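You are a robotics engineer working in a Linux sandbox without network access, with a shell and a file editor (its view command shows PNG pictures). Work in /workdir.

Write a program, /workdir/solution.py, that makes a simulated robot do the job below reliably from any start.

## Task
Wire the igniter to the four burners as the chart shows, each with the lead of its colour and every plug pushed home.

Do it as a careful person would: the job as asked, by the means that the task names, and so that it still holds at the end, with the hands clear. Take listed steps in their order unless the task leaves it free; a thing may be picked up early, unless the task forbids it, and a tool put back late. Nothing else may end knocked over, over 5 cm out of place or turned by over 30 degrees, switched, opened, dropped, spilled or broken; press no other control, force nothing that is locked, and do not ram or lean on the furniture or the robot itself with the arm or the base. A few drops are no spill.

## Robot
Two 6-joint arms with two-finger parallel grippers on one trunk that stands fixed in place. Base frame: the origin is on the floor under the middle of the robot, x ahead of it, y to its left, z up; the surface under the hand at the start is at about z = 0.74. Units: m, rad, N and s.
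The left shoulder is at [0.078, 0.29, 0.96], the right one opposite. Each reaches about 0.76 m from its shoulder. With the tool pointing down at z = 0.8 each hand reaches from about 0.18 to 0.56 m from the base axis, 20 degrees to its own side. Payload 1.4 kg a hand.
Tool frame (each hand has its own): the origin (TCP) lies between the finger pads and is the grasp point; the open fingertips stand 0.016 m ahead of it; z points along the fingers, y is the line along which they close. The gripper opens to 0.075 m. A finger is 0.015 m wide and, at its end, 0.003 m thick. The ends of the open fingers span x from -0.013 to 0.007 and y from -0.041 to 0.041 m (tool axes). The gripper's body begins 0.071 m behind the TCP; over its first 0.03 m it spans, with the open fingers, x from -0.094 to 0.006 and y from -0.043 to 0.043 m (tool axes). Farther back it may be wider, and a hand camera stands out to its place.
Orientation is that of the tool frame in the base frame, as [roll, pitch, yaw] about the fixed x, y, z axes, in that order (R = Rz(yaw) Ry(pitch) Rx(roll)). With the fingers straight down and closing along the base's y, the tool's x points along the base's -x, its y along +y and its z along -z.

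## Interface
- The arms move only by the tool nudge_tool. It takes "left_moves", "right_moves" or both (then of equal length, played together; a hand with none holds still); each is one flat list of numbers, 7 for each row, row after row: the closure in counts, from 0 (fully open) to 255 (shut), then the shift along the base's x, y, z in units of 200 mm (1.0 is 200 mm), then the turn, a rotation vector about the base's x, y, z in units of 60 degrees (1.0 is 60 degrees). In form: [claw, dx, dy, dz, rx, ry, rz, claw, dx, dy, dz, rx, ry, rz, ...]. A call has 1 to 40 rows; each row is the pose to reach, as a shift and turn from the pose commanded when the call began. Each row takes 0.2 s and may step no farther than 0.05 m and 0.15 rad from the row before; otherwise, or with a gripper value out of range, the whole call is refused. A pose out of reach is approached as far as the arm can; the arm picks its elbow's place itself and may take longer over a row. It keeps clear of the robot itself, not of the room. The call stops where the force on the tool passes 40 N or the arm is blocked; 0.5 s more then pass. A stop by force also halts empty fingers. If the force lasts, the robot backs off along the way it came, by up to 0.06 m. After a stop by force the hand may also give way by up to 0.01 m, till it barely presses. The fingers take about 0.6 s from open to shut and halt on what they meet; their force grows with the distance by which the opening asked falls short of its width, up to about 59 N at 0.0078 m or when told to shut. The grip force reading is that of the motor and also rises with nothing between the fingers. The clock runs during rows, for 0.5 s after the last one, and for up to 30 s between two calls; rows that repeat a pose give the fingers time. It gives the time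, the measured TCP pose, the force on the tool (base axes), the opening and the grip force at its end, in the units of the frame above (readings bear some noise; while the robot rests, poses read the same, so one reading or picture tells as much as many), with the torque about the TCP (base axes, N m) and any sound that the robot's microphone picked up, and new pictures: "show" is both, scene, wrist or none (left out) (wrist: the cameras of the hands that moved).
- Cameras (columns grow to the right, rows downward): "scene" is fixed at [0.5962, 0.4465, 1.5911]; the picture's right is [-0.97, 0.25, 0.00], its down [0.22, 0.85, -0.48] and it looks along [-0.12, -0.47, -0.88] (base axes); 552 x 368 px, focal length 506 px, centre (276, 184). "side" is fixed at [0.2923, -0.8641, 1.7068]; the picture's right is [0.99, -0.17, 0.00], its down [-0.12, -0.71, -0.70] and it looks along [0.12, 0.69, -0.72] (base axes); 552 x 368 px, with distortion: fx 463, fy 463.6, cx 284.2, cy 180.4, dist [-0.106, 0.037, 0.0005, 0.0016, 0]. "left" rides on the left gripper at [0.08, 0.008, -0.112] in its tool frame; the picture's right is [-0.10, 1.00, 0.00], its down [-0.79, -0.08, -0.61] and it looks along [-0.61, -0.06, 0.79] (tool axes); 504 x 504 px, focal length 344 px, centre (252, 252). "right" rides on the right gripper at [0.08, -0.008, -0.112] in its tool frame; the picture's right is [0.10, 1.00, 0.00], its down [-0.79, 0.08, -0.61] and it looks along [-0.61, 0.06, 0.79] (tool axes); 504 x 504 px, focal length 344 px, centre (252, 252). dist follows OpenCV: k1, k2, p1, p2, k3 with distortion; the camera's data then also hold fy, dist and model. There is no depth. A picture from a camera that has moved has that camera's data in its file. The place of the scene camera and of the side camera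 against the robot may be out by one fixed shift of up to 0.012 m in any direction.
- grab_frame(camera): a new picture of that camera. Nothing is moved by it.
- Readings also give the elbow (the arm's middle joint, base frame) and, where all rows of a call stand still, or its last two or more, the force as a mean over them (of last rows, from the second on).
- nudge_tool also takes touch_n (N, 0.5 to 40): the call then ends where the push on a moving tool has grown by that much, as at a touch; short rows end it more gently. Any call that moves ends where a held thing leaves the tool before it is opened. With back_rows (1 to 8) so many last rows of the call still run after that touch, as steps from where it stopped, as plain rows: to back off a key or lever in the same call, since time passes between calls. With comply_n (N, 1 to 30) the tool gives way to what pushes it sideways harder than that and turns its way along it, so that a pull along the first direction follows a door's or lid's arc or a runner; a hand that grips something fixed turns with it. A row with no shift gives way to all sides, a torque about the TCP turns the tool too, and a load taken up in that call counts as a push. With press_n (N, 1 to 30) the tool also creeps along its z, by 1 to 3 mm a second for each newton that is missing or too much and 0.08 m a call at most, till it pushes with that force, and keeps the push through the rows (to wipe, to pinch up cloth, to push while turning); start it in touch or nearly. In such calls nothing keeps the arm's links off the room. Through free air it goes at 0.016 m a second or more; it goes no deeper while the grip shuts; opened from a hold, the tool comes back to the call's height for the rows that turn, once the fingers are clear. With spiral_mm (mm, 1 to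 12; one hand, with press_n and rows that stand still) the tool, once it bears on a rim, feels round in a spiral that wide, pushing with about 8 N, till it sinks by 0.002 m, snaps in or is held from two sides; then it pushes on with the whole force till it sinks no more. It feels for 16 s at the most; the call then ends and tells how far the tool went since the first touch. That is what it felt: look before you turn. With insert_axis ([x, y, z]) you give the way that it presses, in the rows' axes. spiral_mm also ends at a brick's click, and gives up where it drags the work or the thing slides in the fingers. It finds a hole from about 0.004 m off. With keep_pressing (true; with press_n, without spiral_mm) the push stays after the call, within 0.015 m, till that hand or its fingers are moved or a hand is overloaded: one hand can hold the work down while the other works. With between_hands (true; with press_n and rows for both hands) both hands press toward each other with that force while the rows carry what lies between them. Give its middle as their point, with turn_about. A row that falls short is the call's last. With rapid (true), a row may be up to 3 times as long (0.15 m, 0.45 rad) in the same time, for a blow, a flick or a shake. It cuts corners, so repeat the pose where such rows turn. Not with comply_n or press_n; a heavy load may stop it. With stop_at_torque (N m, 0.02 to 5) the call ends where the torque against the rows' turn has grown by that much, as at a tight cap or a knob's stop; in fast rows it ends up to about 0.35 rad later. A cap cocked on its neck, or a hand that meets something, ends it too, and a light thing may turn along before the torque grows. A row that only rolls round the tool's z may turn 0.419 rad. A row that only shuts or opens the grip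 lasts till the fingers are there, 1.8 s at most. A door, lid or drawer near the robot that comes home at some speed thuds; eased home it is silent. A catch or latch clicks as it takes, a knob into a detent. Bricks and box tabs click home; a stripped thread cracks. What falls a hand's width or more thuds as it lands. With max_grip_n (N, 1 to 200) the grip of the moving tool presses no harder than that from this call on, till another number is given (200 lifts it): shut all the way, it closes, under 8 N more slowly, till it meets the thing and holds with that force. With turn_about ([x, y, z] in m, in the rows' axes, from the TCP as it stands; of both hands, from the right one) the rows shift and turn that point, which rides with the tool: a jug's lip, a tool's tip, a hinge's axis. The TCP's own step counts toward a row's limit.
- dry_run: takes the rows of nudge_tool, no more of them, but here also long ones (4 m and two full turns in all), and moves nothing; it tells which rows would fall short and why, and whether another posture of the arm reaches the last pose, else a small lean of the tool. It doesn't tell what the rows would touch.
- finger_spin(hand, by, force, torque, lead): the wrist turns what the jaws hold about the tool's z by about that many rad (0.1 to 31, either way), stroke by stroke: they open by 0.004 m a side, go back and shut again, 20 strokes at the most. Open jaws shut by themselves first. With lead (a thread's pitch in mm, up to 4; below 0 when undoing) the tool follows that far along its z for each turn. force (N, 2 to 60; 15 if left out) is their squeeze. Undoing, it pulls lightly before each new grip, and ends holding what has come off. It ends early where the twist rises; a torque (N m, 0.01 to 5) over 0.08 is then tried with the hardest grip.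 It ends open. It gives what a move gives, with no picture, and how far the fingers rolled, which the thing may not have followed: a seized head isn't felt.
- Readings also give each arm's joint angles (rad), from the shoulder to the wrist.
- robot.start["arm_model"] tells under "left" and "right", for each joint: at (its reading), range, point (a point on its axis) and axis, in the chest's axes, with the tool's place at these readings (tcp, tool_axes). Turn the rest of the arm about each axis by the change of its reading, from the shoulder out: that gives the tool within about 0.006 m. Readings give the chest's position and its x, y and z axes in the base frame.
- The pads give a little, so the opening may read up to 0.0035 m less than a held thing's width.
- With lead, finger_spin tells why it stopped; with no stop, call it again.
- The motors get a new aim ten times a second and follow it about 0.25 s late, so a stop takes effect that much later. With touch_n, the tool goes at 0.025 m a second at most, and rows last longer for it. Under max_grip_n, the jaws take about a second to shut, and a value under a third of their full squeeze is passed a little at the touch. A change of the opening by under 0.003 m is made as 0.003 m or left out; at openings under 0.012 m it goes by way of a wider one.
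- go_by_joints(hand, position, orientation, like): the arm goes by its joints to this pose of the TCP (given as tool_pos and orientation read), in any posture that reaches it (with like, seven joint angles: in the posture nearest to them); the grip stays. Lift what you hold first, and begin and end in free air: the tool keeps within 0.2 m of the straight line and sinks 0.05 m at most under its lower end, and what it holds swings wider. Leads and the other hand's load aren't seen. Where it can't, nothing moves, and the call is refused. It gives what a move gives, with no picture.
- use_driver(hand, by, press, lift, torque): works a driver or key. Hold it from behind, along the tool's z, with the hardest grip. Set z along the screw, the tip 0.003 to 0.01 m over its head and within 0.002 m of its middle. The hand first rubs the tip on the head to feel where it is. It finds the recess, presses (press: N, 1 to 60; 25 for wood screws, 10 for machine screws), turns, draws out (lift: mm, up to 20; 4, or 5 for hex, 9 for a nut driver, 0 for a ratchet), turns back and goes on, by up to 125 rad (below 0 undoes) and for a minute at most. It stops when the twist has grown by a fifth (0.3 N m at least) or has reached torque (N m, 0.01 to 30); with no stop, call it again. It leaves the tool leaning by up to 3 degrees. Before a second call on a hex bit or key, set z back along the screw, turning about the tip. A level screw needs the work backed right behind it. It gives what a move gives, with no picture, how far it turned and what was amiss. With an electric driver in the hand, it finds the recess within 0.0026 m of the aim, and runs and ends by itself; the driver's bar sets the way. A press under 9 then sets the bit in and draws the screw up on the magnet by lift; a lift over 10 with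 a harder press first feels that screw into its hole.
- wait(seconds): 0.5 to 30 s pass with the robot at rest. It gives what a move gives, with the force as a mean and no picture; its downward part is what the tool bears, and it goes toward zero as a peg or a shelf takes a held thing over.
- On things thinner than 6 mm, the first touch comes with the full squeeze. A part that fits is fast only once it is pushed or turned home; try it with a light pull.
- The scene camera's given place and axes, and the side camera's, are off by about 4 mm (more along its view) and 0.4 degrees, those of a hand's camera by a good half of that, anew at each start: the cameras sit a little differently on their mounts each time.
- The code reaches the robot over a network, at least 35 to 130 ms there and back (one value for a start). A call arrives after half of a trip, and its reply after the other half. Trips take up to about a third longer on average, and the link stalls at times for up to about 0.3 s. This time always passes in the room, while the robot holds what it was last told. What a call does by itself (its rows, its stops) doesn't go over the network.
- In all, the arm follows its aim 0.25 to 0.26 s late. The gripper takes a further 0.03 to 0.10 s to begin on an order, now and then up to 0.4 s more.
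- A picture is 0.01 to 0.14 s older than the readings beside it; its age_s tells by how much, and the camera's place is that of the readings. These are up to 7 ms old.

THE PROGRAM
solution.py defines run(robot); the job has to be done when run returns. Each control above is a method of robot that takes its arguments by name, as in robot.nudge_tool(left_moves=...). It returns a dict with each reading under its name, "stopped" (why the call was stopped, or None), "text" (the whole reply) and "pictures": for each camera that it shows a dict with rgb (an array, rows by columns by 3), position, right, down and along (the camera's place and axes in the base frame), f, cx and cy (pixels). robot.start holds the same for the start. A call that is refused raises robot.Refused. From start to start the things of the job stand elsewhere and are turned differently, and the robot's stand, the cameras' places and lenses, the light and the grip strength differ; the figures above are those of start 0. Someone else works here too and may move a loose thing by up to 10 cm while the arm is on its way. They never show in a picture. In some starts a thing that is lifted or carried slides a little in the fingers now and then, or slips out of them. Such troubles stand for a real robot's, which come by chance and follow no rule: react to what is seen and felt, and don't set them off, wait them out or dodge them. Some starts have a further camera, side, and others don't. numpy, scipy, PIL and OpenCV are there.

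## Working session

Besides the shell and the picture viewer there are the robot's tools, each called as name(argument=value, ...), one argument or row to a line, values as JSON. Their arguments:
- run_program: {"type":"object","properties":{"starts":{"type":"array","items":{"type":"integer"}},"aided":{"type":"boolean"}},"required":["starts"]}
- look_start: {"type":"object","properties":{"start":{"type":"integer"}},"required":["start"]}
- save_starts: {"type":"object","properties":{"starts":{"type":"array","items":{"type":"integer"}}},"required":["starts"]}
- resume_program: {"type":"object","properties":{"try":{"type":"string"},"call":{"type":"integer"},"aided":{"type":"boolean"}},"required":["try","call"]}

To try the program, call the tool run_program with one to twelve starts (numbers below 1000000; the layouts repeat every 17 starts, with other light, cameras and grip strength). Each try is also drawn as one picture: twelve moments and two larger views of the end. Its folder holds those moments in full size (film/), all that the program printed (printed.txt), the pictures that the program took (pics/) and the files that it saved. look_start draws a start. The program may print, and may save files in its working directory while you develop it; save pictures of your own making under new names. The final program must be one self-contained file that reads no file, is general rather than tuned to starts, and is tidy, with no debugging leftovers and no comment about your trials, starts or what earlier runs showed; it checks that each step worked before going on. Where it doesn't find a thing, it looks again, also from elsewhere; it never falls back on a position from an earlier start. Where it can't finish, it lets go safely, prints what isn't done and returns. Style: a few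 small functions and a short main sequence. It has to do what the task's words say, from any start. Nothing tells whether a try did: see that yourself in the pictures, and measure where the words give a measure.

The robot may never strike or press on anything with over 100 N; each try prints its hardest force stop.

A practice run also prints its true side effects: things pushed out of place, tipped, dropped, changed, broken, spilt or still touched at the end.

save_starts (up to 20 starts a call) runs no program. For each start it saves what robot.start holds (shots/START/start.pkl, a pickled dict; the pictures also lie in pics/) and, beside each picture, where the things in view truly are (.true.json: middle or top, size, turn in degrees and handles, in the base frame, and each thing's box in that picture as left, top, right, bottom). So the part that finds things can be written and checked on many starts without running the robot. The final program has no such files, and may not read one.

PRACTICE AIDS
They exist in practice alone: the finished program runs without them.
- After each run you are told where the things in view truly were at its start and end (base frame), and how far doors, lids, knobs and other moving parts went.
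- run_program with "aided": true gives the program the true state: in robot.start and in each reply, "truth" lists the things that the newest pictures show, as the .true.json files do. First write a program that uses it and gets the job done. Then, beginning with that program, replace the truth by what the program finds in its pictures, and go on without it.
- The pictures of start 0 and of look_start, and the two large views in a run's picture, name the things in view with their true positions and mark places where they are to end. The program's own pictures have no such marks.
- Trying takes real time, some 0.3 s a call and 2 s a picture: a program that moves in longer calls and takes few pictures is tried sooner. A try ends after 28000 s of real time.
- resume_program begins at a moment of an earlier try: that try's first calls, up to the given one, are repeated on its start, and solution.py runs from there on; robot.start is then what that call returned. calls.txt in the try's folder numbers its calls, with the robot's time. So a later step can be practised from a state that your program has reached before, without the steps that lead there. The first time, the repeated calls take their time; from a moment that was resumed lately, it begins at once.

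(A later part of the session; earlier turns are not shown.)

run_program(
  starts=[84,80,81,82,75,78,76,72,83,87,74,86],
  aided=true,
)

```text
start 84: the program ran to its end; ended at 739 s after 269 calls; force stops 0; side effects: none; picture: runs/030_start84/film.png
truly, at the start (base frame, m): red ignition lead middle [0.418, 0.004, 0.744]; red lead plug middle [0.411, 0.201, 0.747], turned 6.0 degrees; red lead plug middle [0.434, -0.192, 0.746], turned -179.0 degrees; yellow ignition lead middle [0.438, 0.112, 0.744]; yellow lead plug middle [0.419, 0.306, 0.746], turned 10.0 degrees; yellow lead plug middle [0.494, -0.074, 0.746], turned -160.0 degrees; blue ignition lead middle [0.386, 0.038, 0.743]; blue lead plug middle [0.395, 0.235, 0.746], turned 0.0 degrees; blue lead plug middle [0.393, -0.159, 0.746], turned 180.0 degrees; white ignition lead middle [0.453, -0.072, 0.743]; white lead plug middle [0.488, 0.115, 0.746], turned -19.0 degrees; white lead plug middle [0.479, -0.263, 0.746], turned -174.0 degrees
truly, at the end (base frame, m): red ignition lead middle [0.424, 0.055, 0.757]; red lead plug middle [0.517, 0.118, 0.776], turned -89.0 degrees; red lead plug middle [0.517, 0.06, 0.776], turned -90.0 degrees; yellow ignition lead middle [0.428, -0.07, 0.766]; yellow lead plug middle [0.517, -0.186, 0.776], turned -90.0 degrees; yellow lead plug middle [0.517, 0.02, 0.776], turned -89.0 degrees; blue ignition lead middle [0.423, 0.082, 0.76]; blue lead plug middle [0.516, 0.186, 0.776], turned -90.0 degrees; blue lead plug middle [0.517, -0.02, 0.776], turned -90.0 degrees; white ignition lead middle [0.43, -0.058, 0.756]; white lead plug middle [0.517, -0.06, 0.776], turned -90.0 degrees; white lead plug middle [0.517, -0.118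, 0.776], turned -90.0 degrees

start 80: the program ran to its end; ended at 777 s after 269 calls; force stops 0; side effects: none; picture: runs/030_start80/film.png
truly, at the start (base frame, m): red ignition lead middle [0.496, -0.03, 0.743]; red lead plug middle [0.492, 0.166, 0.746], turned 4.0 degrees; red lead plug middle [0.517, -0.226, 0.746], turned -176.0 degrees; yellow ignition lead middle [0.345, 0.038, 0.743]; yellow lead plug middle [0.348, 0.235, 0.746], turned 2.0 degrees; yellow lead plug middle [0.359, -0.158, 0.746], turned -178.0 degrees; blue ignition lead middle [0.383, -0.039, 0.743]; blue lead plug middle [0.382, 0.158, 0.746], turned 3.0 degrees; blue lead plug middle [0.399, -0.235, 0.746], turned -177.0 degrees; white ignition lead middle [0.453, -0.005, 0.743]; white lead plug middle [0.454, 0.192, 0.746], turned 2.0 degrees; white lead plug middle [0.468, -0.202, 0.746], turned -178.0 degrees
truly, at the end (base frame, m): red ignition lead middle [0.431, 0.097, 0.763]; red lead plug middle [0.517, 0.168, 0.776], turned 90.0 degrees; red lead plug middle [0.517, 0.11, 0.776], turned -90.0 degrees; yellow ignition lead middle [0.422, -0.035, 0.767]; yellow lead plug middle [0.517, 0.07, 0.776], turned -90.0 degrees; yellow lead plug middle [0.517, -0.136, 0.776], turned -90.0 degrees; blue ignition lead middle [0.421, 0.133, 0.769]; blue lead plug middle [0.517, 0.236, 0.776], turned -90.0 degrees; blue lead plug middle [0.517, 0.03, 0.776], turned -91.0 degrees; white ignition lead middle [0.417, -0.021, 0.758]; white lead plug middle [0.517, -0.01, 0.776], turned -91.0 degrees; white lead plug middle [0.517, -0.068, 0.775], turned -90.0 degrees

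start 81: the program ran to its end; ended at 841 s after 290 calls; force stops 0; side effects: none; picture: runs/030_start81/film.png
truly, at the start (base frame, m): red ignition lead middle [0.425, 0.072, 0.745]; red lead plug middle [0.37, 0.261, 0.747], turned 25.0 degrees; red lead plug middle [0.464, -0.121, 0.746], turned -177.0 degrees; yellow ignition lead middle [0.344, -0.001, 0.743]; yellow lead plug middle [0.341, 0.196, 0.746], turned 3.0 degrees; yellow lead plug middle [0.363, -0.197, 0.746], turned -177.0 degrees; blue ignition lead middle [0.41, 0.134, 0.743]; blue lead plug middle [0.445, 0.327, 0.746], turned -6.0 degrees; blue lead plug middle [0.393, -0.062, 0.746], turned 172.0 degrees; white ignition lead middle [0.456, -0.016, 0.743]; white lead plug middle [0.495, 0.178, 0.746], turned -10.0 degrees; white lead plug middle [0.42, -0.21, 0.746], turned 164.0 degrees
truly, at the end (base frame, m): red ignition lead middle [0.435, 0.117, 0.764]; red lead plug middle [0.517, 0.168, 0.776], turned 90.0 degrees; red lead plug middle [0.517, 0.11, 0.776], turned -90.0 degrees; yellow ignition lead middle [0.424, -0.031, 0.758]; yellow lead plug middle [0.516, 0.07, 0.777], turned -90.0 degrees; yellow lead plug middle [0.517, -0.136, 0.776], turned -90.0 degrees; blue ignition lead middle [0.424, 0.133, 0.756]; blue lead plug middle [0.517, 0.236, 0.776], turned -90.0 degrees; blue lead plug middle [0.517, 0.03, 0.776], turned -90.0 degrees; white ignition lead middle [0.441, 0.006, 0.766]; white lead plug middle [0.516, -0.009, 0.777], turned -92.0 degrees; white lead plug middle [0.517, -0.068, 0.776], turned 127.0 degrees

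start 82: the program ran to its end; ended at 1055 s after 383 calls; force stops 1, the hardest at 40 N; side effects: none; picture: runs/030_start82/film.png
truly, at the start (base frame, m): red ignition lead middle [0.351, -0.018, 0.743]; red lead plug middle [0.346, 0.177, 0.746], turned 3.0 degrees; red lead plug middle [0.379, -0.212, 0.746], turned -179.0 degrees; yellow ignition lead middle [0.287, -0.105, 0.743]; yellow lead plug middle [0.318, 0.09, 0.746], turned -7.0 degrees; yellow lead plug middle [0.272, -0.301, 0.746], turned 173.0 degrees; blue ignition lead middle [0.382, 0.042, 0.744]; blue lead plug middle [0.437, 0.232, 0.746], turned -11.0 degrees; blue lead plug middle [0.294, -0.131, 0.747], turned 137.0 degrees; white ignition lead middle [0.426, -0.14, 0.743]; white lead plug middle [0.418, 0.057, 0.746], turned 5.0 degrees; white lead plug middle [0.449, -0.335, 0.746], turned -176.0 degrees
truly, at the end (base frame, m): red ignition lead middle [0.37, -0.039, 0.758]; red lead plug middle [0.467, 0.018, 0.776], turned -89.0 degrees; red lead plug middle [0.467, -0.04, 0.776], turned -89.0 degrees; yellow ignition lead middle [0.372, -0.183, 0.76]; yellow lead plug middle [0.467, -0.08, 0.776], turned -90.0 degrees; yellow lead plug middle [0.466, -0.286, 0.776], turned -90.0 degrees; blue ignition lead middle [0.374, -0.015, 0.756]; blue lead plug middle [0.467, 0.086, 0.776], turned -90.0 degrees; blue lead plug middle [0.467, -0.12, 0.776], turned -91.0 degrees; white ignition lead middle [0.374, -0.155, 0.758]; white lead plug middle [0.467, -0.16, 0.776], turned -91.0 degrees; white lead plug middle [0.467, -0.218, 0.776], turned -90.0 degrees
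Trying again: the plug does not go home
Trying again: the fingers did not close on the plug alone
Trying again: stopped in row 5 (right hand): the force on the tool passed its limit at 40 N (the readings are from after the stop); the commanded pose is now the measured one

start 75: the program ran to its end; ended at 756 s after 278 calls; force stops 0; side effects: none; picture: runs/030_start75/film.png
truly, at the start (base frame, m): red ignition lead middle [0.422, -0.153, 0.744]; red lead plug middle [0.38, 0.04, 0.747], turned 9.0 degrees; red lead plug middle [0.46, -0.344, 0.746], turned 175.0 degrees; yellow ignition lead middle [0.388, -0.209, 0.743]; yellow lead plug middle [0.444, -0.02, 0.746], turned -12.0 degrees; yellow lead plug middle [0.346, -0.402, 0.746], turned 169.0 degrees; blue ignition lead middle [0.353, -0.184, 0.743]; blue lead plug middle [0.333, 0.01, 0.746], turned 4.0 degrees; blue lead plug middle [0.407, -0.372, 0.746], turned -167.0 degrees; white ignition lead middle [0.37, -0.091, 0.744]; white lead plug middle [0.402, 0.103, 0.746], turned -6.0 degrees; white lead plug middle [0.356, -0.288, 0.748], turned 176.0 degrees
truly, at the end (base frame, m): red ignition lead middle [0.378, -0.053, 0.759]; red lead plug middle [0.467, 0.018, 0.776], turned -92.0 degrees; red lead plug middle [0.467, -0.04, 0.776], turned -90.0 degrees; yellow ignition lead middle [0.386, -0.155, 0.761]; yellow lead plug middle [0.467, -0.08, 0.776], turned -90.0 degrees; yellow lead plug middle [0.467, -0.285, 0.776], turned -92.0 degrees; blue ignition lead middle [0.392, -0.052, 0.765]; blue lead plug middle [0.467, 0.085, 0.776], turned -88.0 degrees; blue lead plug middle [0.467, -0.12, 0.776], turned -90.0 degrees; white ignition lead middle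 [0.382, -0.141, 0.76]; white lead plug middle [0.467, -0.16, 0.776], turned -91.0 degrees; white lead plug middle [0.467, -0.218, 0.776], turned 119.0 degrees

start 78: the program ran to its end; ended at 815 s after 286 calls; force stops 0; side effects: none; picture: runs/030_start78/film.png
truly, at the start (base frame, m): red ignition lead middle [0.478, 0.071, 0.743]; red lead plug middle [0.491, 0.267, 0.746], turned -1.0 degrees; red lead plug middle [0.482, -0.126, 0.746], turned 179.0 degrees; yellow ignition lead middle [0.355, 0.115, 0.743]; yellow lead plug middle [0.394, 0.308, 0.746], turned -9.0 degrees; yellow lead plug middle [0.331, -0.08, 0.746], turned 171.0 degrees; blue ignition lead middle [0.376, -0.04, 0.743]; blue lead plug middle [0.341, 0.154, 0.747], turned 14.0 degrees; blue lead plug middle [0.425, -0.23, 0.746], turned -168.0 degrees; white ignition lead middle [0.446, 0.029, 0.743]; white lead plug middle [0.456, 0.226, 0.746], turned -1.0 degrees; white lead plug middle [0.451, -0.168, 0.746], turned 179.0 degrees
truly, at the end (base frame, m): red ignition lead middle [0.414, 0.077, 0.758]; red lead plug middle [0.517, 0.118, 0.776], turned -90.0 degrees; red lead plug middle [0.517, 0.06, 0.776], turned -90.0 degrees; yellow ignition lead middle [0.423, -0.082, 0.761]; yellow lead plug middle [0.517, 0.02, 0.776], turned -90.0 degrees; yellow lead plug middle [0.517, -0.186, 0.776], turned -90.0 degrees; blue ignition lead middle [0.422, 0.082, 0.761]; blue lead plug middle [0.517, 0.186, 0.776], turned -90.0 degrees; blue lead plug middle [0.517, -0.02, 0.776], turned -90.0 degrees; white ignition lead middle [0.422, -0.062, 0.755]; white lead plug middle [0.517, -0.06, 0.777], turned -90.0 degrees; white lead plug middle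 [0.517, -0.118, 0.776], turned -88.0 degrees

start 76: the program ran to its end; ended at 993 s after 363 calls; force stops 0; side effects: none; picture: runs/030_start76/film.png
truly, at the start (base frame, m): red ignition lead middle [0.386, -0.114, 0.743]; red lead plug middle [0.383, 0.083, 0.746], turned 3.0 degrees; red lead plug middle [0.404, -0.31, 0.746], turned -177.0 degrees; yellow ignition lead middle [0.29, -0.134, 0.744]; yellow lead plug middle [0.314, 0.061, 0.747], turned -3.0 degrees; yellow lead plug middle [0.288, -0.33, 0.746], turned 179.0 degrees; blue ignition lead middle [0.302, 0.002, 0.743]; blue lead plug middle [0.286, 0.198, 0.746], turned 4.0 degrees; blue lead plug middle [0.335, -0.192, 0.746], turned -173.0 degrees; white ignition lead middle [0.435, -0.022, 0.743]; white lead plug middle [0.441, 0.175, 0.746], turned 1.0 degrees; white lead plug middle [0.445, -0.219, 0.746], turned -179.0 degrees; wiring chart middle [0.69, 0.071, 0.873], turned -89.0 degrees
truly, at the end (base frame, m): red ignition lead middle [0.38, -0.002, 0.763]; red lead plug middle [0.466, 0.01, 0.775], turned 89.0 degrees; red lead plug middle [0.466, 0.067, 0.776], turned -87.0 degrees; yellow ignition lead middle [0.373, -0.134, 0.76]; yellow lead plug middle [0.467, -0.03, 0.776], turned -89.0 degrees; yellow lead plug middle [0.467, -0.236, 0.776], turned -90.0 degrees; blue ignition lead middle [0.39, 0.009, 0.773]; blue lead plug middle [0.467, 0.136, 0.776], turned -89.0 degrees; blue lead plug middle [0.467, -0.07, 0.776], turned -90.0 degrees; white ignition lead middle [0.371, -0.11, 0.757]; white lead plug middle [0.467, -0.11, 0.776], turned -91.0 degrees; white lead plug middle [0.467, -0.168, 0.776], turned -90.0 degrees
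Trying again: the fingers did not close on the plug alone
Trying again: the fingers did not close on the plug alone

start 72: the program ran to its end; ended at 831 s after 310 calls; force stops 0; side effects: none; picture: runs/030_start72/film.png
truly, at the start (base frame, m): red ignition lead middle [0.408, -0.114, 0.744]; red lead plug middle [0.446, 0.076, 0.746], turned -7.0 degrees; red lead plug middle [0.41, -0.309, 0.746], turned -175.0 degrees; yellow ignition lead middle [0.324, 0.02, 0.743]; yellow lead plug middle [0.362, 0.214, 0.746], turned -8.0 degrees; yellow lead plug middle [0.304, -0.175, 0.746], turned 178.0 degrees; blue ignition lead middle [0.341, -0.129, 0.743]; blue lead plug middle [0.377, 0.063, 0.746], turned -11.0 degrees; blue lead plug middle [0.341, -0.325, 0.746], turned -179.0 degrees; white ignition lead middle [0.404, -0.037, 0.743]; white lead plug middle [0.402, 0.156, 0.746], turned -1.0 degrees; white lead plug middle [0.448, -0.226, 0.746], turned -170.0 degrees
truly, at the end (base frame, m): red ignition lead middle [0.379, 0.004, 0.768]; red lead plug middle [0.467, 0.068, 0.776], turned 90.0 degrees; red lead plug middle [0.467, 0.01, 0.776], turned -90.0 degrees; yellow ignition lead middle [0.373, -0.132, 0.76]; yellow lead plug middle [0.467, -0.03, 0.776], turned -90.0 degrees; yellow lead plug middle [0.467, -0.236, 0.776], turned -90.0 degrees; blue ignition lead middle [0.374, 0.033, 0.757]; blue lead plug middle [0.467, 0.136, 0.776], turned -90.0 degrees; blue lead plug middle [0.467, -0.07, 0.776], turned -90.0 degrees; white ignition lead middle [0.374, -0.108, 0.756]; white lead plug middle [0.467, -0.11, 0.776], turned -90.0 degrees; white lead plug middle [0.467, -0.168, 0.776], turned -90.0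 degrees
Trying again: the fingers did not close on the plug alone
Trying again: the fingers did not close on the plug alone

start 83: the program ran to its end; ended at 713 s after 269 calls; force stops 0; side effects: none; picture: runs/030_start83/film.png
truly, at the start (base frame, m): red ignition lead middle [0.492, -0.216, 0.744]; red lead plug middle [0.504, -0.021, 0.746], turned -3.0 degrees; red lead plug middle [0.519, -0.41, 0.746], turned -169.0 degrees; yellow ignition lead middle [0.335, -0.07, 0.743]; yellow lead plug middle [0.363, 0.125, 0.746], turned -3.0 degrees; yellow lead plug middle [0.322, -0.265, 0.746], turned 174.0 degrees; blue ignition lead middle [0.372, -0.162, 0.743]; blue lead plug middle [0.331, 0.031, 0.747], turned 19.0 degrees; blue lead plug middle [0.418, -0.354, 0.746], turned -167.0 degrees; white ignition lead middle [0.491, -0.061, 0.743]; white lead plug middle [0.496, 0.136, 0.746], turned 0.0 degrees; white lead plug middle [0.508, -0.257, 0.746], turned -177.0 degrees
truly, at the end (base frame, m): red ignition lead middle [0.414, -0.025, 0.762]; red lead plug middle [0.517, 0.018, 0.776], turned 91.0 degrees; red lead plug middle [0.517, -0.04, 0.776], turned -89.0 degrees; yellow ignition lead middle [0.422, -0.184, 0.763]; yellow lead plug middle [0.517, -0.08, 0.776], turned -89.0 degrees; yellow lead plug middle [0.517, -0.286, 0.776], turned -89.0 degrees; blue ignition lead middle [0.421, -0.017, 0.77]; blue lead plug middle [0.516, 0.086, 0.777], turned -90.0 degrees; blue lead plug middle [0.517, -0.12, 0.776], turned -90.0 degrees; white ignition lead middle [0.413, -0.176, 0.758]; white lead plug middle [0.516, -0.16, 0.777], turned -90.0 degrees; white lead plug middle [0.517, -0.218, 0.776], turned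 -90.0 degrees

start 87: the program ran to its end; ended at 943 s after 352 calls; force stops 1, the hardest at 40 N; side effects: none; picture: runs/030_start87/film.png
truly, at the start (base frame, m): red ignition lead middle [0.502, 0.01, 0.743]; red lead plug middle [0.492, 0.207, 0.746], turned 6.0 degrees; red lead plug middle [0.527, -0.185, 0.746], turned -171.0 degrees; yellow ignition lead middle [0.358, 0.187, 0.743]; yellow lead plug middle [0.368, 0.384, 0.746], turned -1.0 degrees; yellow lead plug middle [0.364, -0.01, 0.746], turned 179.0 degrees; blue ignition lead middle [0.406, 0.129, 0.743]; blue lead plug middle [0.411, 0.325, 0.746], turned 1.0 degrees; blue lead plug middle [0.417, -0.068, 0.746], turned -179.0 degrees; white ignition lead middle [0.468, 0.168, 0.743]; white lead plug middle [0.468, 0.365, 0.746], turned 3.0 degrees; white lead plug middle [0.485, -0.028, 0.746], turned -177.0 degrees
truly, at the end (base frame, m): red ignition lead middle [0.421, 0.158, 0.761]; red lead plug middle [0.516, 0.218, 0.776], turned -90.0 degrees; red lead plug middle [0.517, 0.16, 0.776], turned -90.0 degrees; yellow ignition lead middle [0.423, 0.018, 0.758]; yellow lead plug middle [0.517, 0.12, 0.776], turned -90.0 degrees; yellow lead plug middle [0.517, -0.086, 0.776], turned -90.0 degrees; blue ignition lead middle [0.423, 0.181, 0.756]; blue lead plug middle [0.516, 0.286, 0.776], turned -90.0 degrees; blue lead plug middle [0.517, 0.08, 0.776], turned -91.0 degrees; white ignition lead middle [0.425, 0.049, 0.762]; white lead plug middle [0.517, 0.04, 0.776], turned -90.0 degrees; white lead plug middle [0.517, -0.018, 0.776], turned 90.0 degrees
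Trying again: stopped in row 5 (left hand): the force on the tool passed its limit at 40 N (the readings are from after the stop); the commanded pose is now the measured one
Trying again: the plug does not go home

start 74: the program ran to its end; ended at 722 s after 264 calls; force stops 0; side effects: none; picture: runs/030_start74/film.png
truly, at the start (base frame, m): red ignition lead middle [0.419, 0.069, 0.744]; red lead plug middle [0.427, 0.26, 0.746], turned -11.0 degrees; red lead plug middle [0.463, -0.12, 0.746], turned -170.0 degrees; yellow ignition lead middle [0.282, 0.02, 0.743]; yellow lead plug middle [0.311, 0.214, 0.746], turned -6.0 degrees; yellow lead plug middle [0.268, -0.177, 0.746], turned 174.0 degrees; blue ignition lead middle [0.33, -0.112, 0.743]; blue lead plug middle [0.346, 0.084, 0.746], turned -2.0 degrees; blue lead plug middle [0.329, -0.309, 0.746], turned 178.0 degrees; white ignition lead middle [0.419, 0.002, 0.743]; white lead plug middle [0.455, 0.193, 0.746], turned 2.0 degrees; white lead plug middle [0.411, -0.191, 0.746], turned -172.0 degrees
truly, at the end (base frame, m): red ignition lead middle [0.365, 0.027, 0.758]; red lead plug middle [0.467, 0.068, 0.776], turned -90.0 degrees; red lead plug middle [0.466, 0.01, 0.776], turned -89.0 degrees; yellow ignition lead middle [0.372, -0.133, 0.764]; yellow lead plug middle [0.467, -0.03, 0.776], turned -89.0 degrees; yellow lead plug middle [0.467, -0.236, 0.776], turned -90.0 degrees; blue ignition lead middle [0.372, 0.031, 0.763]; blue lead plug middle [0.467, 0.136, 0.776], turned -89.0 degrees; blue lead plug middle [0.467, -0.07, 0.776], turned -90.0 degrees; white ignition lead middle [0.387, -0.09, 0.762]; white lead plug middle [0.467, -0.11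, 0.776], turned -91.0 degrees; white lead plug middle [0.467, -0.168, 0.776], turned 90.0 degrees

start 86: the program ran to its end; ended at 728 s after 267 calls; force stops 0; side effects: none; picture: runs/030_start86/film.png
truly, at the start (base frame, m): red ignition lead middle [0.43, 0.0, 0.743]; red lead plug middle [0.45, 0.196, 0.746], turned -6.0 degrees; red lead plug middle [0.435, -0.196, 0.746], turned -180.0 degrees; yellow ignition lead middle [0.323, 0.025, 0.743]; yellow lead plug middle [0.329, 0.221, 0.746], turned 1.0 degrees; yellow lead plug middle [0.333, -0.172, 0.746], turned -180.0 degrees; blue ignition lead middle [0.411, 0.084, 0.743]; blue lead plug middle [0.449, 0.277, 0.746], turned -9.0 degrees; blue lead plug middle [0.389, -0.112, 0.746], turned 171.0 degrees; white ignition lead middle [0.475, 0.05, 0.743]; white lead plug middle [0.49, 0.246, 0.746], turned -2.0 degrees; white lead plug middle [0.475, -0.147, 0.746], turned 178.0 degrees
truly, at the end (base frame, m): red ignition lead middle [0.434, 0.04, 0.764]; red lead plug middle [0.517, 0.118, 0.776], turned -90.0 degrees; red lead plug middle [0.517, 0.06, 0.776], turned -90.0 degrees; yellow ignition lead middle [0.422, -0.082, 0.766]; yellow lead plug middle [0.517, 0.02, 0.776], turned -90.0 degrees; yellow lead plug middle [0.517, -0.186, 0.776], turned -90.0 degrees; blue ignition lead middle [0.425, 0.07, 0.762]; blue lead plug middle [0.517, 0.186, 0.776], turned -89.0 degrees; blue lead plug middle [0.517, -0.02, 0.776], turned -90.0 degrees; white ignition lead middle [0.426, -0.054, 0.759]; white lead plug middle [0.517, -0.06, 0.776], turned -90.0 degrees; white lead plug middle [0.517, -0.118, 0.776], turned -90.0 degrees
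```

```bash
cd /workdir; grep -v calibrate runs/030_start87/log.txt | cut -c1-190 | sed -n 8,200p
```

```text
survey 35 b(-112,-167,-90) 0.75 b(-118,226,91) 0.73 r(-1,-286,-78) 0.84 r(-36,109,92) 0.90 w(-61,266,91) 0.82 w(-45,-128,-88) 0.81 y(-161,285,90) 0.87 y(-164,-109,-90) 0.79 
  options r-2:0.96 r-None:0.97 r-1:1.76 r-None:1.77 w-6:1.99 b-4:2.05 b+0:2.11
JOB right red (-1.1,-285.7,-30.7|y-78 p-3 r3) (35, 10, 0) None
  above (-2.7,-286.5,-31.9|y-80 p-1 r1) 0.74 0.02
  style (35, 10, 0) None 3
  near (-2.8,-288.9,-31.9|y-81 p-0 r1) 0.86
  off [-0.2  0.5  0.8  4.9  2.1  0.5]
  width 0.0121
survey 53 b(-112,-168,-89) 0.77 b(-117,227,90) 0.73 r(-85,-271,-62) 0.83 r(-41,89,76) 0.78 w(-60,266,91) 0.82 w(-45,-128,-89) 0.83 y(-160,285,90) 0.84 y(-164,-109,-90) 0.74 
  options r+1:1.46 r-2:1.69 b-4:1.74 b+0:1.80 w-6:1.96 w+5:2.13 r+2:2.16
JOB left red (-41.3,88.6,-29.7|y76 p-0 r-6) (41, 0, 0) 1
  above (-42.9,92.3,-31.0|y75 p-2 r-1) 0.82 0.04
  style (41, 0, 0) 1 656
  near (-41.9,94.3,-30.0|y75 p0 r-1) 0.85
  off [ 0.1 -1.   0.3 -1.  -0.8  1.4]
  width 0.0121
  hold 63 (-0.2,-0.5,1.2|y-0 p-1 r1) 0.66 w 0.0121 [([472, 247, 814], -90.0, 90), ([404, -84, 747], 177.0, 90)]
  hold 65 (-0.6,-0.5,1.3|y-0 p-0 r2) 0.61 w 0.0121 [([493, 218, 777], -90.0, 91), ([404, -85, 746], -177.0, 90)]
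  aimed (-28.9,0.1,-1.3|y0 p-0 r0)
  light -2.6 (-15.6,0.6,-0.6|y0 p1 r-0) [-4.0, 0.6, -1.7]
  [70] t=181.8 heard: snap
  push 20 3.2 snap
  push -6 2.8 snap
  push 14 3.0 snap
survey 81 b(-117,231,90) 0.80 b(-112,-160,-91) 0.61 r(-124,-185,-80) 0.74 w(-61,266,91) 0.84 w(-45,-128,-88) 0.86 y(-161,285,90) 0.86 y(-164,-109,-90) 0.78 
  options r-2:1.44 b+0:2.19 w-6:2.28 y+3:2.36 b-4:2.43 w+5:2.47 w-5:2.70
JOB left red (-124.0,-185.3,-30.6|y-80 p-5 r-1) (41, 18, 0) 2
  above (-125.2,-190.4,-32.2|y-83 p0 r1) 0.79 0.03
  style (35, 25, 0) 2 1068
  near (-124.8,-191.6,-30.7|y-83 p2 r-1) 0.94
  [86] t=226.4 stopped in row 5 (left hand): the force on the tool passed its limit at 40 N (the readings are from after the stop); the commanded pose is now the measured one
SETBACK stopped in row 5 (left hand): the force on the tool passed its limit at 40 N (the readings are from after the stop); the commanded pose is now the measured one
survey 95 b(-117,231,90) 0.73 b(-111,-161,-91) 0.51 r(-124,-186,-87) 0.74 w(-61,267,91) 0.87 w(-45,-129,-89) 0.83 y(-161,285,90) 0.86 y(-164,-109,-90) 0.83 
  options r-2:2.13 y+3:2.26 w-6:2.28 b+0:2.32 b-4:2.44 w+5:2.59 w-5:2.69
JOB left red (-124.5,-185.7,-28.6|y-87 p4 r1) (35, 0, 0) 2
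  above (-127.0,-189.0,-30.4|y-84 p0 r-1) 0.78 0.02
  style (35, 18, 0) 2 448
  near (-125.5,-190.6,-29.9|y-83 p1 r-0) 0.91
  off [ 1.1 -1.7  2.2 -6.9 -7.4 -1.7]
  width 0.0117
  hold 105 (-2.8,-0.4,1.3|y1 p3 r0) 0.69 w 0.0117 [([516, 218, 776], -90.0, 91), ([469, 188, 815], -91.0, 92)]
  resync [-1.3  0.5 -1.7  0.4  2.6  0.6]
  hold 108 (-1.0,-0.8,0.4|y0 p5 r1) 0.47 w 0.0117 [([516, 218, 776], -90.0, 91), ([493, 160, 779], -91.0, 89)]
  aimed (-27.6,-0.2,0.6|y-0 p-0 r0)
  light -0.5 (-13.5,0.4,-2.1|y0 p0 r0) [-2.9, 0.7, -1.7]
  push 20 1.8 
  [114] t=305.8 stopped in row 17 (left hand): the arm was blocked (hand on something outside); the commanded pose is now the measured one
  push 24 2.1 
  [115] t=309.7 stopped in row 17 (left hand): the arm was blocked (hand on something outside); the commanded pose is now the measured one
  push 28 -2.4 
  hold 118 (-3.6,-0.2,1.5|y1 p3 r0) 0.58 w 0.0117 [([516, 218, 776], -90.0, 91), ([482, 132, 811], -89.0, 95)]
  resync [ 12.2  -0.8   0.6  -0.7 -54.5  10.6]
  hold 121 (-2.4,-0.5,1.0|y1 p5 r1) 0.45 w 0.0117 [([516, 218, 776], -90.0, 91), ([494, 161, 778], -91.0, 90)]
  aimed (-27.3,0.8,-1.9|y0 p0 r-0)
  light -1.4 (-14.4,0.5,-1.6|y0 p0 r0) [-5.9, 1.9, 0.3]
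  push 20 1.2 
  [127] t=341.9 stopped in row 17 (left hand): the arm was blocked (hand on something outside); the commanded pose is now the measured one
  push 24 1.0 
  [128] t=345.7 stopped in row 17 (left hand): the arm was blocked (hand on something outside); the commanded pose is now the measured one
  push 28 0.5 
  hold 131 (-2.2,-0.6,0.8|y1 p3 r1) 0.61 w 0.0117 [([516, 218, 776], -90.0, 91), ([479, 187, 815], -90.0, 94)]
  resync [  8.8   1.    1.5  -3.7 -34.5   9.4]
  hold 134 (-2.2,-0.5,1.0|y1 p5 r1) 0.42 w 0.0117 [([516, 218, 776], -90.0, 91), ([492, 161, 779], -90.0, 89)]
  aimed (-28.0,-0.2,1.0|y-0 p0 r0)
  light -2.2 (-15.2,0.7,-1.1|y0 p1 r0) [-1.7, 0.1, -2.4]
  push 20 1.2 
  [140] t=379.0 stopped in row 17 (left hand): the arm was blocked (hand on something outside); the commanded pose is now the measured one
  push 24 1.2 
  [141] t=382.9 stopped in row 17 (left hand): the arm was blocked (hand on something outside); the commanded pose is now the measured one
  push 28 1.2 
SETBACK the plug does not go home
survey 153 b(-117,230,90) 0.80 b(-111,-162,-89) 0.78 r(-146,-169,-88) 0.79 w(-61,265,91) 0.81 w(-45,-128,-88) 0.88 y(-161,284,89) 0.84 y(-165,-108,-88) 0.66 
  options b-4:1.78 b+0:1.83 w-6:2.25 y+3:2.43 w+5:2.47 b-0:2.58 b+4:2.59
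JOB left blue (-111.3,-161.6,-29.0|y-89 p2 r8) (41, 0, 0) 4
  resync [  8.8   1.    1.6 -35.1   0.8  11.3]
  above (-113.5,-165.6,-30.6|y-88 p-1 r-3) 0.77 0.0
  style (41, 0, 0) 4 204
  near (-113.5,-167.1,-29.3|y-88 p-0 r-1) 0.86
  off [ 0.2 -0.3  1.5  0.6 -0.2 -2.4]
  width 0.0117
  hold 164 (-1.1,-0.4,-1.1|y0 p1 r-0) 0.63 w 0.0117 [([405, 352, 746], 52.0, 90), ([473, 105, 814], -91.0, 91)]
  hold 166 (-1.4,-0.3,-1.0|y1 p1 r-0) 0.62 w 0.0117 [([416, 356, 746], -14.0, 90), ([493, 81, 776], -91.0, 89)]
  aimed (-28.1,0.4,-0.2|y0 p-0 r0)
  light -3.5 (-16.5,1.4,-0.3|y0 p-0 r0) [-6.9, 0.7, 0.2]
  [171] t=465.5 heard: snap
  push 20 1.4 snap
  push -6 2.2 snap
  push 14 1.2 snap
survey 182 b(-115,257,73) 0.71 r(-147,-168,-86) 0.82 w(-45,-128,-88) 0.84 w(-61,266,91) 0.79 y(-162,285,90) 0.86 y(-166,-109,-87) 0.81 
  options b+0:1.44 w+5:2.23 y+3:2.48 w-6:2.50 w-5:2.84 r-2:2.91 b+None:2.94
JOB left blue (-114.9,257.0,-29.2|y73 p0 r-5) (41, 0, 0) 0
  above (-113.8,261.8,-31.5|y72 p0 r-1) 0.82 0.04
  style (41, 0, 0) 0 2147
  near (-112.7,263.3,-29.4|y72 p2 r0) 0.7
  off [ 1.  -0.   1.2 -0.   0.6 -1.1]
  width 0.0121
  hold 192 (-1.3,-0.7,-0.7|y1 p1 r1) 0.72 w 0.0117 [([469, 315, 813], -90.0, 91), ([517, 80, 776], -91.0, 90)]
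  hold 194 (-2.5,-0.6,-0.3|y0 p2 r1) 0.62 w 0.0117 [([491, 287, 778], -90.0, 90), ([517, 80, 776], -91.0, 90)]
  aimed (-27.8,-0.0,0.0|y0 p-0 r-0)
  light -1.5 (-14.5,-0.1,-0.3|y-0 p0 r0) [-2.0, -0.7, -0.7]
  [199] t=542.7 heard: snap
  push 20 4.1 snap
  push -6 3.7 snap
  push 14 3.8 snap
survey 210 r(-147,-168,-87) 0.83 w(-45,-129,-88) 0.85 w(-62,265,91) 0.73 y(-162,283,90) 0.86 y(-165,-109,-87) 0.86 
  options y+3:1.84 w+5:1.92 w-5:2.25 r-2:2.68 w+6:2.79 y-3:3.26 y+None:3.34
JOB left yellow (-161.7,283.4,-28.9|y90 p0 r-2) (41, 0, 0) 3
  above (-162.2,290.7,-31.8|y90 p2 r3) 0.79 0.03
  style (41, 0, 0) 3 1
  near (-161.8,291.3,-29.0|y89 p2 r0) 0.86
  off [-0.3 -0.9  0.5  0.2  4.7 -1.7]
  width 0.0121
  hold 220 (-1.1,-0.6,0.5|y1 p2 r-0) 0.62 w 0.0121 [([472, 151, 816], -89.0, 91), ([363, -31, 749], -143.0, 90)]
  hold 222 (-1.4,-0.5,0.7|y1 p1 r0) 0.71 w 0.0121 [([492, 121, 777], -91.0, 89), ([361, -34, 746], -139.0, 90)]
  aimed (-28.3,-0.1,0.2|y-0 p-0 r0)
  light -2.0 (-15.0,0.7,-0.5|y0 p0 r0) [-3.1, -0.2, -1.8]
  [227] t=619.2 heard: snap
  push 20 3.2 snap
  push -6 3.4 snap
  push 14 3.2 snap
survey 238 r(-147,-168,-87) 0.79 w(-61,266,91) 0.88 w(-45,-128,-88) 0.84 y(-168,-134,-47) 0.96 
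  options w+5:2.70 y-7:3.03 w-5:3.26 r-2:3.46 w+6:3.57 w+None:4.20 w-6:4.41
JOB left white (-60.6,265.6,-29.6|y91 p-1 r0) (35, -10, 0) 5
  above (-61.6,268.2,-31.5|y93 p3 r1) 0.81 0.0
  style (35, 0, -12) 5 0
  near (-61.7,269.5,-29.7|y93 p1 r2) 0.84
  off [ 0.5 -0.4  1.7  1.6  2.4 -2.8]
  width 0.0117
  hold 248 (-0.7,-0.4,-0.9|y0 p1 r0) 0.72 w 0.0117 [([474, 72, 815], -90.0, 91), ([453, -4, 746], 17.0, 90)]
  hold 250 (-0.7,-0.4,-0.9|y1 p2 r-0) 0.65 w 0.0117 [([494, 41, 776], -91.0, 89), ([453, -2, 747], 10.0, 92)]
  aimed (-28.0,0.2,0.7|y-0 p-0 r0)
  light -2.9 (-15.9,1.3,-0.7|y-0 p0 r0) [-2.3, -1.0, 1.0]
  [255] t=693.0 heard: snap
  push 20 2.7 snap
  push -6 2.0 snap
  push 14 1.9 snap
survey 266 r(-146,-171,-80) 0.78 w(-75,-102,-78) 0.81 y(-168,-135,-48) 0.97 
  options w-6:2.27 y-7:2.37 r-2:3.13 w-None:3.77 y-None:3.87 r-None:4.63
JOB left white (-75.4,-102.4,-30.8|y-78 p-2 r2) (41, 0, 0) 6
  above (-76.9,-106.2,-32.1|y-80 p3 r2) 0.87 0.0
  style (41, 0, 0) 6 0
  near (-77.1,-107.5,-29.9|y-81 p1 r0) 0.64
  off [ 0.2 -0.1  0.1 -1.2  2.4 -3.1]
  width 0.0117
  hold 276 (-0.6,-0.5,-0.1|y-0 p0 r0) 0.61 w 0.0117 [([517, 40, 776], -91.0, 90), ([474, 13, 815], 90.0, 91)]
  resync [-0.6  1.6 -0.4 11.4  3.7 -2.4]
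  hold 279 (-0.8,-0.5,0.0|y0 p1 r0) 0.57 w 0.0117 [([517, 40, 776], -90.0, 90), ([494, -17, 777], 90.0, 91)]
  aimed (-28.2,-0.2,-1.2|y-0 p-0 r-0)
  light -2.4 (-15.4,0.9,-0.6|y0 p0 r-0) [-3.0, -0.8, -1.1]
  [284] t=771.2 heard: snap
  push 20 2.7 snap
  push -6 3.0 snap
  push 14 2.3 snap
survey 295 r(-142,-193,-92) 0.75 y(-196,-228,-73) 0.81 
  options y-7:0.69 r-2:1.76 y-None:2.19 r-None:3.26
JOB left yellow (-195.9,-228.1,-29.0|y-73 p-2 r2) (41, 0, 0) 7
  above (-196.4,-230.8,-29.9|y-73 p2 r0) 0.89 0.01
  style (41, 0, 0) 7 2047
  near (-196.9,-231.5,-27.9|y-73 p-0 r-1) 0.9
  off [ 0.6 -1.5  1.  -5.5 10.7  0.6]
  width 0.0117
  hold 305 (-0.5,-0.5,-0.6|y0 p1 r0) 0.64 w 0.0117 [([517, 120, 776], -90.0, 91), ([472, -60, 816], -91.0, 91)]
  resync [ 1.2 -1.   1.  -9.2 -3.8  1.2]
  hold 308 (-1.4,-0.5,-0.4|y0 p1 r1) 0.68 w 0.0117 [([517, 120, 776], -90.0, 91), ([493, -85, 777], -90.0, 90)]
  aimed (-28.2,-0.4,0.8|y-0 p-0 r0)
  light -2.6 (-15.6,0.9,-1.3|y-0 p0 r0) [-5.9, 3.6, -0.1]
  [313] t=844.7 heard: snap
  push 20 1.9 snap
  push -6 1.6 snap
  push 14 2.4 snap
survey 324 r(-142,-193,-91) 0.80 
  options r-2:1.83 r-None:3.33
JOB left red (-142.2,-192.7,-29.6|y-91 p1 r4) (41, 0, 0) 2
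  above (-145.1,-199.1,-32.0|y-91 p0 r1) 0.82 0.02
  style (41, 0, 0) 2 142
  near (-144.8,-199.6,-29.6|y-91 p1 r-0) 0.94
  off [ 1.1 -0.8  1.4 -1.4  0.6 -3. ]
  width 0.0117
  hold 334 (-2.1,-0.6,-0.7|y1 p1 r0) 0.71 w 0.0117 [([516, 218, 776], -90.0, 91), ([471, 187, 815], -91.0, 91)]
  hold 336 (-2.3,-0.6,-0.6|y1 p2 r0) 0.6 w 0.0117 [([516, 218, 776], -90.0, 91), ([493, 160, 777], -91.0, 89)]
  aimed (-27.6,-1.2,0.7|y-0 p0 r-0)
  light -1.8 (-14.8,0.5,-0.2|y0 p0 r0) [-4.5, -0.1, -0.5]
  [341] t=914.9 heard: snap
  push 20 3.4 snap
  push -6 3.4 snap
  push 14 3.8 snap
INSPECT left [] 2:-0.7/0.65 1:-0.9/0.82 3:-0.7/0.97 4:-0.5/1.03 0:-0.9/0.81 5:-0.5/0.96
INSPECT right [] 2:-1.1/0.99 3:-1.2/1.03 7:-1.1/0.81 4:-1.0/0.89 5:-0.9/0.84 6:-1.2/0.52
END calls 352 t 942.5 real 1173 cpu 135
```

```bash
cd /workdir && grep -v calibrate runs/030_start82/log.txt | cut -c1-170 | awk '/JOB|SETBACK|width|push|light|PULL|COVER|INSP|PRESS|REVOK|survey|off|hold/' | tail -n 125
```

```text
survey 40 b(-184,-34,-129) 1.02 b(-41,335,76) 0.72 r(-133,279,92) 0.91 r(-100,-110,-89) 0.85 w(-60,158,92) 0.79 w(-31,-235,-87) 0.80 y(-160,190,81) 0.82 y(-207,-201,-95) 
JOB left red (-99.8,-110.1,-29.4|y-89 p0 r4) (41, 0, 0) 2
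  off [-1.4  0.1 -1.4 -2.8 -2.3 -0. ]
  width 0.0121
  hold 50 (0.5,-0.4,1.7|y-1 p1 r-0) 0.53 w 0.0121 [([340, 187, 746], 89.0, 90), ([423, -13, 816], -91.0, 91)]
  hold 52 (-0.1,-0.4,1.8|y-1 p1 r-0) 0.49 w 0.0121 [([352, 191, 746], 2.0, 90), ([444, -41, 775], -90.0, 90)]
  light -4.3 (-17.3,-0.2,-1.0|y0 p0 r0) [-5.6, 1.0, 0.5]
  push 20 1.6 snap
  push -6 0.8 snap
  push 14 0.3 snap
survey 68 b(-41,335,62) 0.77 b(-189,-26,-102) 0.70 r(-127,293,91) 0.82 w(-61,158,93) 0.79 w(-31,-235,-87) 0.81 y(-207,-201,-95) 0.79 y(-161,191,85) 0.75 
JOB right white (-30.9,-235.0,-28.4|y-87 p2 r2) (41, 18, 0) 6
  off [ 0.4  0.   1.9 -2.2 -0.8 -2. ]
  width 0.0125
  hold 78 (-1.8,0.1,-2.1|y0 p-1 r-1) 0.59 w 0.0117 [([412, 43, 746], -23.0, 90), ([422, -251, 810], -91.0, 91)]
  hold 82 (-1.7,0.3,-2.1|y-0 p0 r-1) 0.7 w 0.0117 [([411, 44, 746], -32.0, 90), ([443, -218, 776], -91.0, 91)]
  light -2.3 (-15.3,-0.2,-0.1|y-0 p0 r0) [-4.0, -0.2, -0.3]
  push 20 2.6 snap
  push -6 2.1 snap
  push 14 2.9 snap
survey 98 b(-41,336,61) 0.79 b(-189,-26,-101) 0.64 r(-127,293,91) 0.88 w(-69,145,57) 0.85 y(-161,191,85) 0.84 y(-207,-201,-95) 0.81 
JOB right white (-68.7,145.2,-28.3|y57 p2 r2) (41, 0, 0) 5
  off [-1.3 -2.5  1.5  0.2 -1.7 -6.2]
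  width 0.0117
  hold 108 (1.0,0.2,-0.3|y1 p-1 r1) 0.48 w 0.0117 [([430, -191, 813], -90.0, 90), ([467, -218, 776], -90.0, 90)]
  hold 110 (1.6,0.2,-0.5|y0 p-0 r1) 0.67 w 0.0117 [([445, -162, 776], -91.0, 91), ([467, -218, 776], -90.0, 90)]
  light -3.9 (-16.9,-0.6,0.1|y-0 p0 r0) [-4.1, 0.0, -0.7]
  push 20 2.1 snap
  push -6 2.0 snap
  push 14 1.9 snap
survey 126 b(-189,-29,-96) 0.79 b(-44,333,59) 0.77 r(-146,215,84) 0.78 y(-207,-201,-95) 0.83 y(-162,191,84) 0.80 
JOB right red (-146.1,215.5,-29.1|y84 p4 r1) (41, 0, -12) 1
  off [ 1.2  0.1  3.5  8.5 -6.9 -4.5]
  width 0.0117
  hold 136 (-3.8,0.5,-2.8|y-1 p4 r0) 0.75 w 0.0117 [([417, -11, 812], -90.0, 94), ([467, -40, 776], -90.0, 91)]
  hold 139 (-4.0,0.5,-2.7|y-1 p4 r-0) 0.63 w 0.0117 [([442, 18, 777], -89.0, 90), ([467, -40, 776], -90.0, 91)]
  light -1.3 (-14.3,-1.0,-1.3|y-0 p1 r-0) [-4.5, 0.2, -0.6]
  push 20 1.0 
  push 24 0.9 
  push 28 0.3 
  hold 149 (-3.5,0.6,-2.9|y-0 p4 r-0) 0.76 w 0.0117 [([426, 44, 806], -91.0, 96), ([467, -40, 776], -90.0, 91)]
  hold 152 (-3.8,0.5,-2.8|y-1 p4 r-0) 0.63 w 0.0117 [([442, 18, 779], -90.0, 90), ([467, -40, 776], -90.0, 91)]
  light -1.4 (-14.4,-1.2,-1.8|y-0 p0 r-0) [-4.1, -1.3, -1.1]
  push 20 0.9 
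  push 24 0.7 
  push 28 -3.3 
  hold 162 (-4.3,0.5,-2.5|y-0 p3 r-0) 0.64 w 0.0117 [([430, -11, 806], -91.0, 97), ([467, -40, 776], -89.0, 91)]
  hold 166 (-4.0,0.5,-2.8|y-1 p4 r-1) 0.64 w 0.0117 [([443, 17, 776], -90.0, 90), ([467, -40, 776], -89.0, 91)]
  light -1.8 (-14.8,-1.2,-1.5|y-0 p1 r0) [-4.7, -0.4, -1.5]
  push 20 0.6 
  push 24 0.4 
  push 28 -0.8 
SETBACK the plug does not go home
survey 185 b(-172,-36,-104) 0.75 b(-45,334,60) 0.77 r(-108,180,60) 0.89 y(-207,-201,-95) 0.82 y(-167,190,79) 0.77 
JOB right red (-108.3,180.1,-29.5|y60 p1 r2) (41, 0, 0) 1
  off [-0.   1.   0.5  5.2 -2.5  2.3]
  width 0.0121
  hold 195 (-2.3,0.7,0.0|y-0 p-1 r-1) 0.74 w 0.0121 [([418, -10, 815], -89.0, 89), ([467, -40, 776], -89.0, 91)]
  hold 198 (-3.2,0.6,0.3|y-0 p-1 r-1) 0.69 w 0.0121 [([441, 18, 777], -89.0, 90), ([467, -40, 776], -89.0, 91)]
  light -1.3 (-14.3,-0.9,-0.5|y-0 p0 r0) [-2.0, 0.9, -0.4]
  push 20 3.7 snap
  push -6 4.1 snap
  push 14 3.5 snap
survey 214 b(-171,-39,-108) 0.83 b(-45,334,62) 0.79 y(-168,189,76) 0.83 y(-207,-201,-96) 0.73 
JOB left blue (-44.9,334.3,-30.2|y62 p-2 r-2) (41, 0, 0) 0
  off [-3.2  0.5 -0.5 -2.9  2.3 11.9]
  width 0.0121
  hold 224 (-0.3,-0.3,0.9|y-0 p-0 r1) 0.53 w 0.0121 [([419, 117, 815], -89.0, 90), ([309, -137, 749], 157.0, 86)]
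  hold 227 (-1.0,0.0,1.1|y0 p-1 r1) 0.38 w 0.0121 [([443, 86, 777], -90.0, 90), ([309, -137, 749], 157.0, 86)]
  light -2.8 (-15.8,-0.0,-0.8|y0 p-0 r0) [-3.0, 1.3, -1.3]
  push 20 2.4 snap
  push -6 2.7 snap
  push 14 2.4 snap
survey 245 b(-170,-40,-107) 0.91 y(-182,192,80) 0.80 y(-207,-202,-96) 0.77 
JOB left blue (-170.0,-40.3,-29.4|y-107 p-0 r-11) (41, 0, 0) 4
  off [ 0.5 -0.3  1.8  0.8 10.1  4.3]
  width 0.0168
SETBACK the fingers did not close on the plug alone
survey 262 b(-167,-42,-106) 0.77 y(-182,192,80) 0.80 y(-207,-201,-95) 0.79 
JOB right yellow (-181.6,192.2,-29.9|y80 p-3 r0) (41, 0, 0) 3
COVERED
  PULL right (-202.0,89.5,-33.0|y79 p0 r0) (-210.0,-23.1,-33.0|y79 p0 r0) (10, 0, 0)
  width 0.0023
survey 281 b(-156,-30,-93) 0.79 y(-193,-302,-70) 0.83 y(-201,79,89) 0.84 
JOB right yellow (-193.4,-302.5,-28.9|y-70 p2 r-1) (41, 0, 0) 7
  off [ 0.6 -0.9  1.6 -4.2 -2.1 -3.3]
  width 0.0121
  hold 291 (-2.8,0.9,-0.4|y-0 p-0 r-1) 0.72 w 0.0121 [([281, -22, 746], 5.0, 90), ([418, -315, 815], -91.0, 90)]
  hold 294 (-2.8,0.8,-0.5|y-0 p0 r-1) 0.69 w 0.0121 [([280, -21, 746], 0.0, 90), ([441, -286, 777], -90.0, 90)]
  light -1.5 (-14.5,-0.2,-0.3|y-0 p1 r0) [-3.2, -0.2, -1.6]
  push 20 4.8 snap
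  push -6 3.7 snap
  push 14 3.8 snap
survey 310 b(-157,-43,-96) 0.84 y(-200,78,88) 0.86 
JOB right yellow (-199.9,78.2,-29.1|y88 p-1 r-0) (41, 0, 0) 3
SETBACK stopped in row 5 (right hand): the force on the tool passed its limit at 40 N (the readings are from after the stop); the commanded pose is now the measured one
survey 324 b(-158,-42,-96) 0.90 y(-200,79,89) 0.80 
JOB left blue (-157.5,-42.2,-31.0|y-96 p-2 r1) (41, 10, 0) 4
  off [ 0.6 -0.7  3.9  1.8  3.4  1.1]
  width 0.0117
  hold 334 (-2.1,-0.4,-3.7|y1 p-0 r1) 0.59 w 0.0117 [([467, 86, 776], -90.0, 91), ([416, -91, 814], -90.0, 88)]
  hold 338 (-4.2,-0.1,-3.0|y1 p-1 r1) 0.64 w 0.0117 [([467, 86, 776], -90.0, 91), ([443, -119, 781], -91.0, 88)]
  light -1.5 (-14.5,0.7,-1.1|y0 p0 r0) [-4.8, 0.4, -1.5]
  push 20 2.2 snap
  push -6 3.0 snap
  push 14 2.6 snap
survey 354 y(-200,78,88) 0.88 
JOB right yellow (-199.7,78.2,-28.9|y88 p-1 r0) (41, 10, 0) 3
  off [ 0.4 -2.1  1.  -3.4  5.  -6.3]
  width 0.0117
  hold 364 (-1.2,0.5,1.3|y0 p2 r-0) 0.54 w 0.0117 [([421, -108, 815], -89.0, 92), ([466, -286, 776], -89.0, 90)]
  hold 367 (-1.5,0.5,1.4|y0 p2 r-0) 0.53 w 0.0117 [([444, -81, 777], -90.0, 90), ([466, -286, 776], -90.0, 90)]
  light -2.2 (-15.2,-1.0,-0.6|y-0 p0 r0) [-4.4, 1.5, -0.2]
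  push 20 3.4 snap
  push -6 2.9 snap
  push 14 2.5 snap
INSPECT left [] 2:-1.5/0.72 1:-1.1/0.72 3:-1.0/0.90 4:-0.8/0.97 0:-1.4/0.76 5:-0.9/1.01
INSPECT right [] 2:-0.4/0.97 3:-0.1/0.97 7:-0.9/0.76 4:0.1/0.91 5:0.0/0.87 6:-0.1/0.54
```

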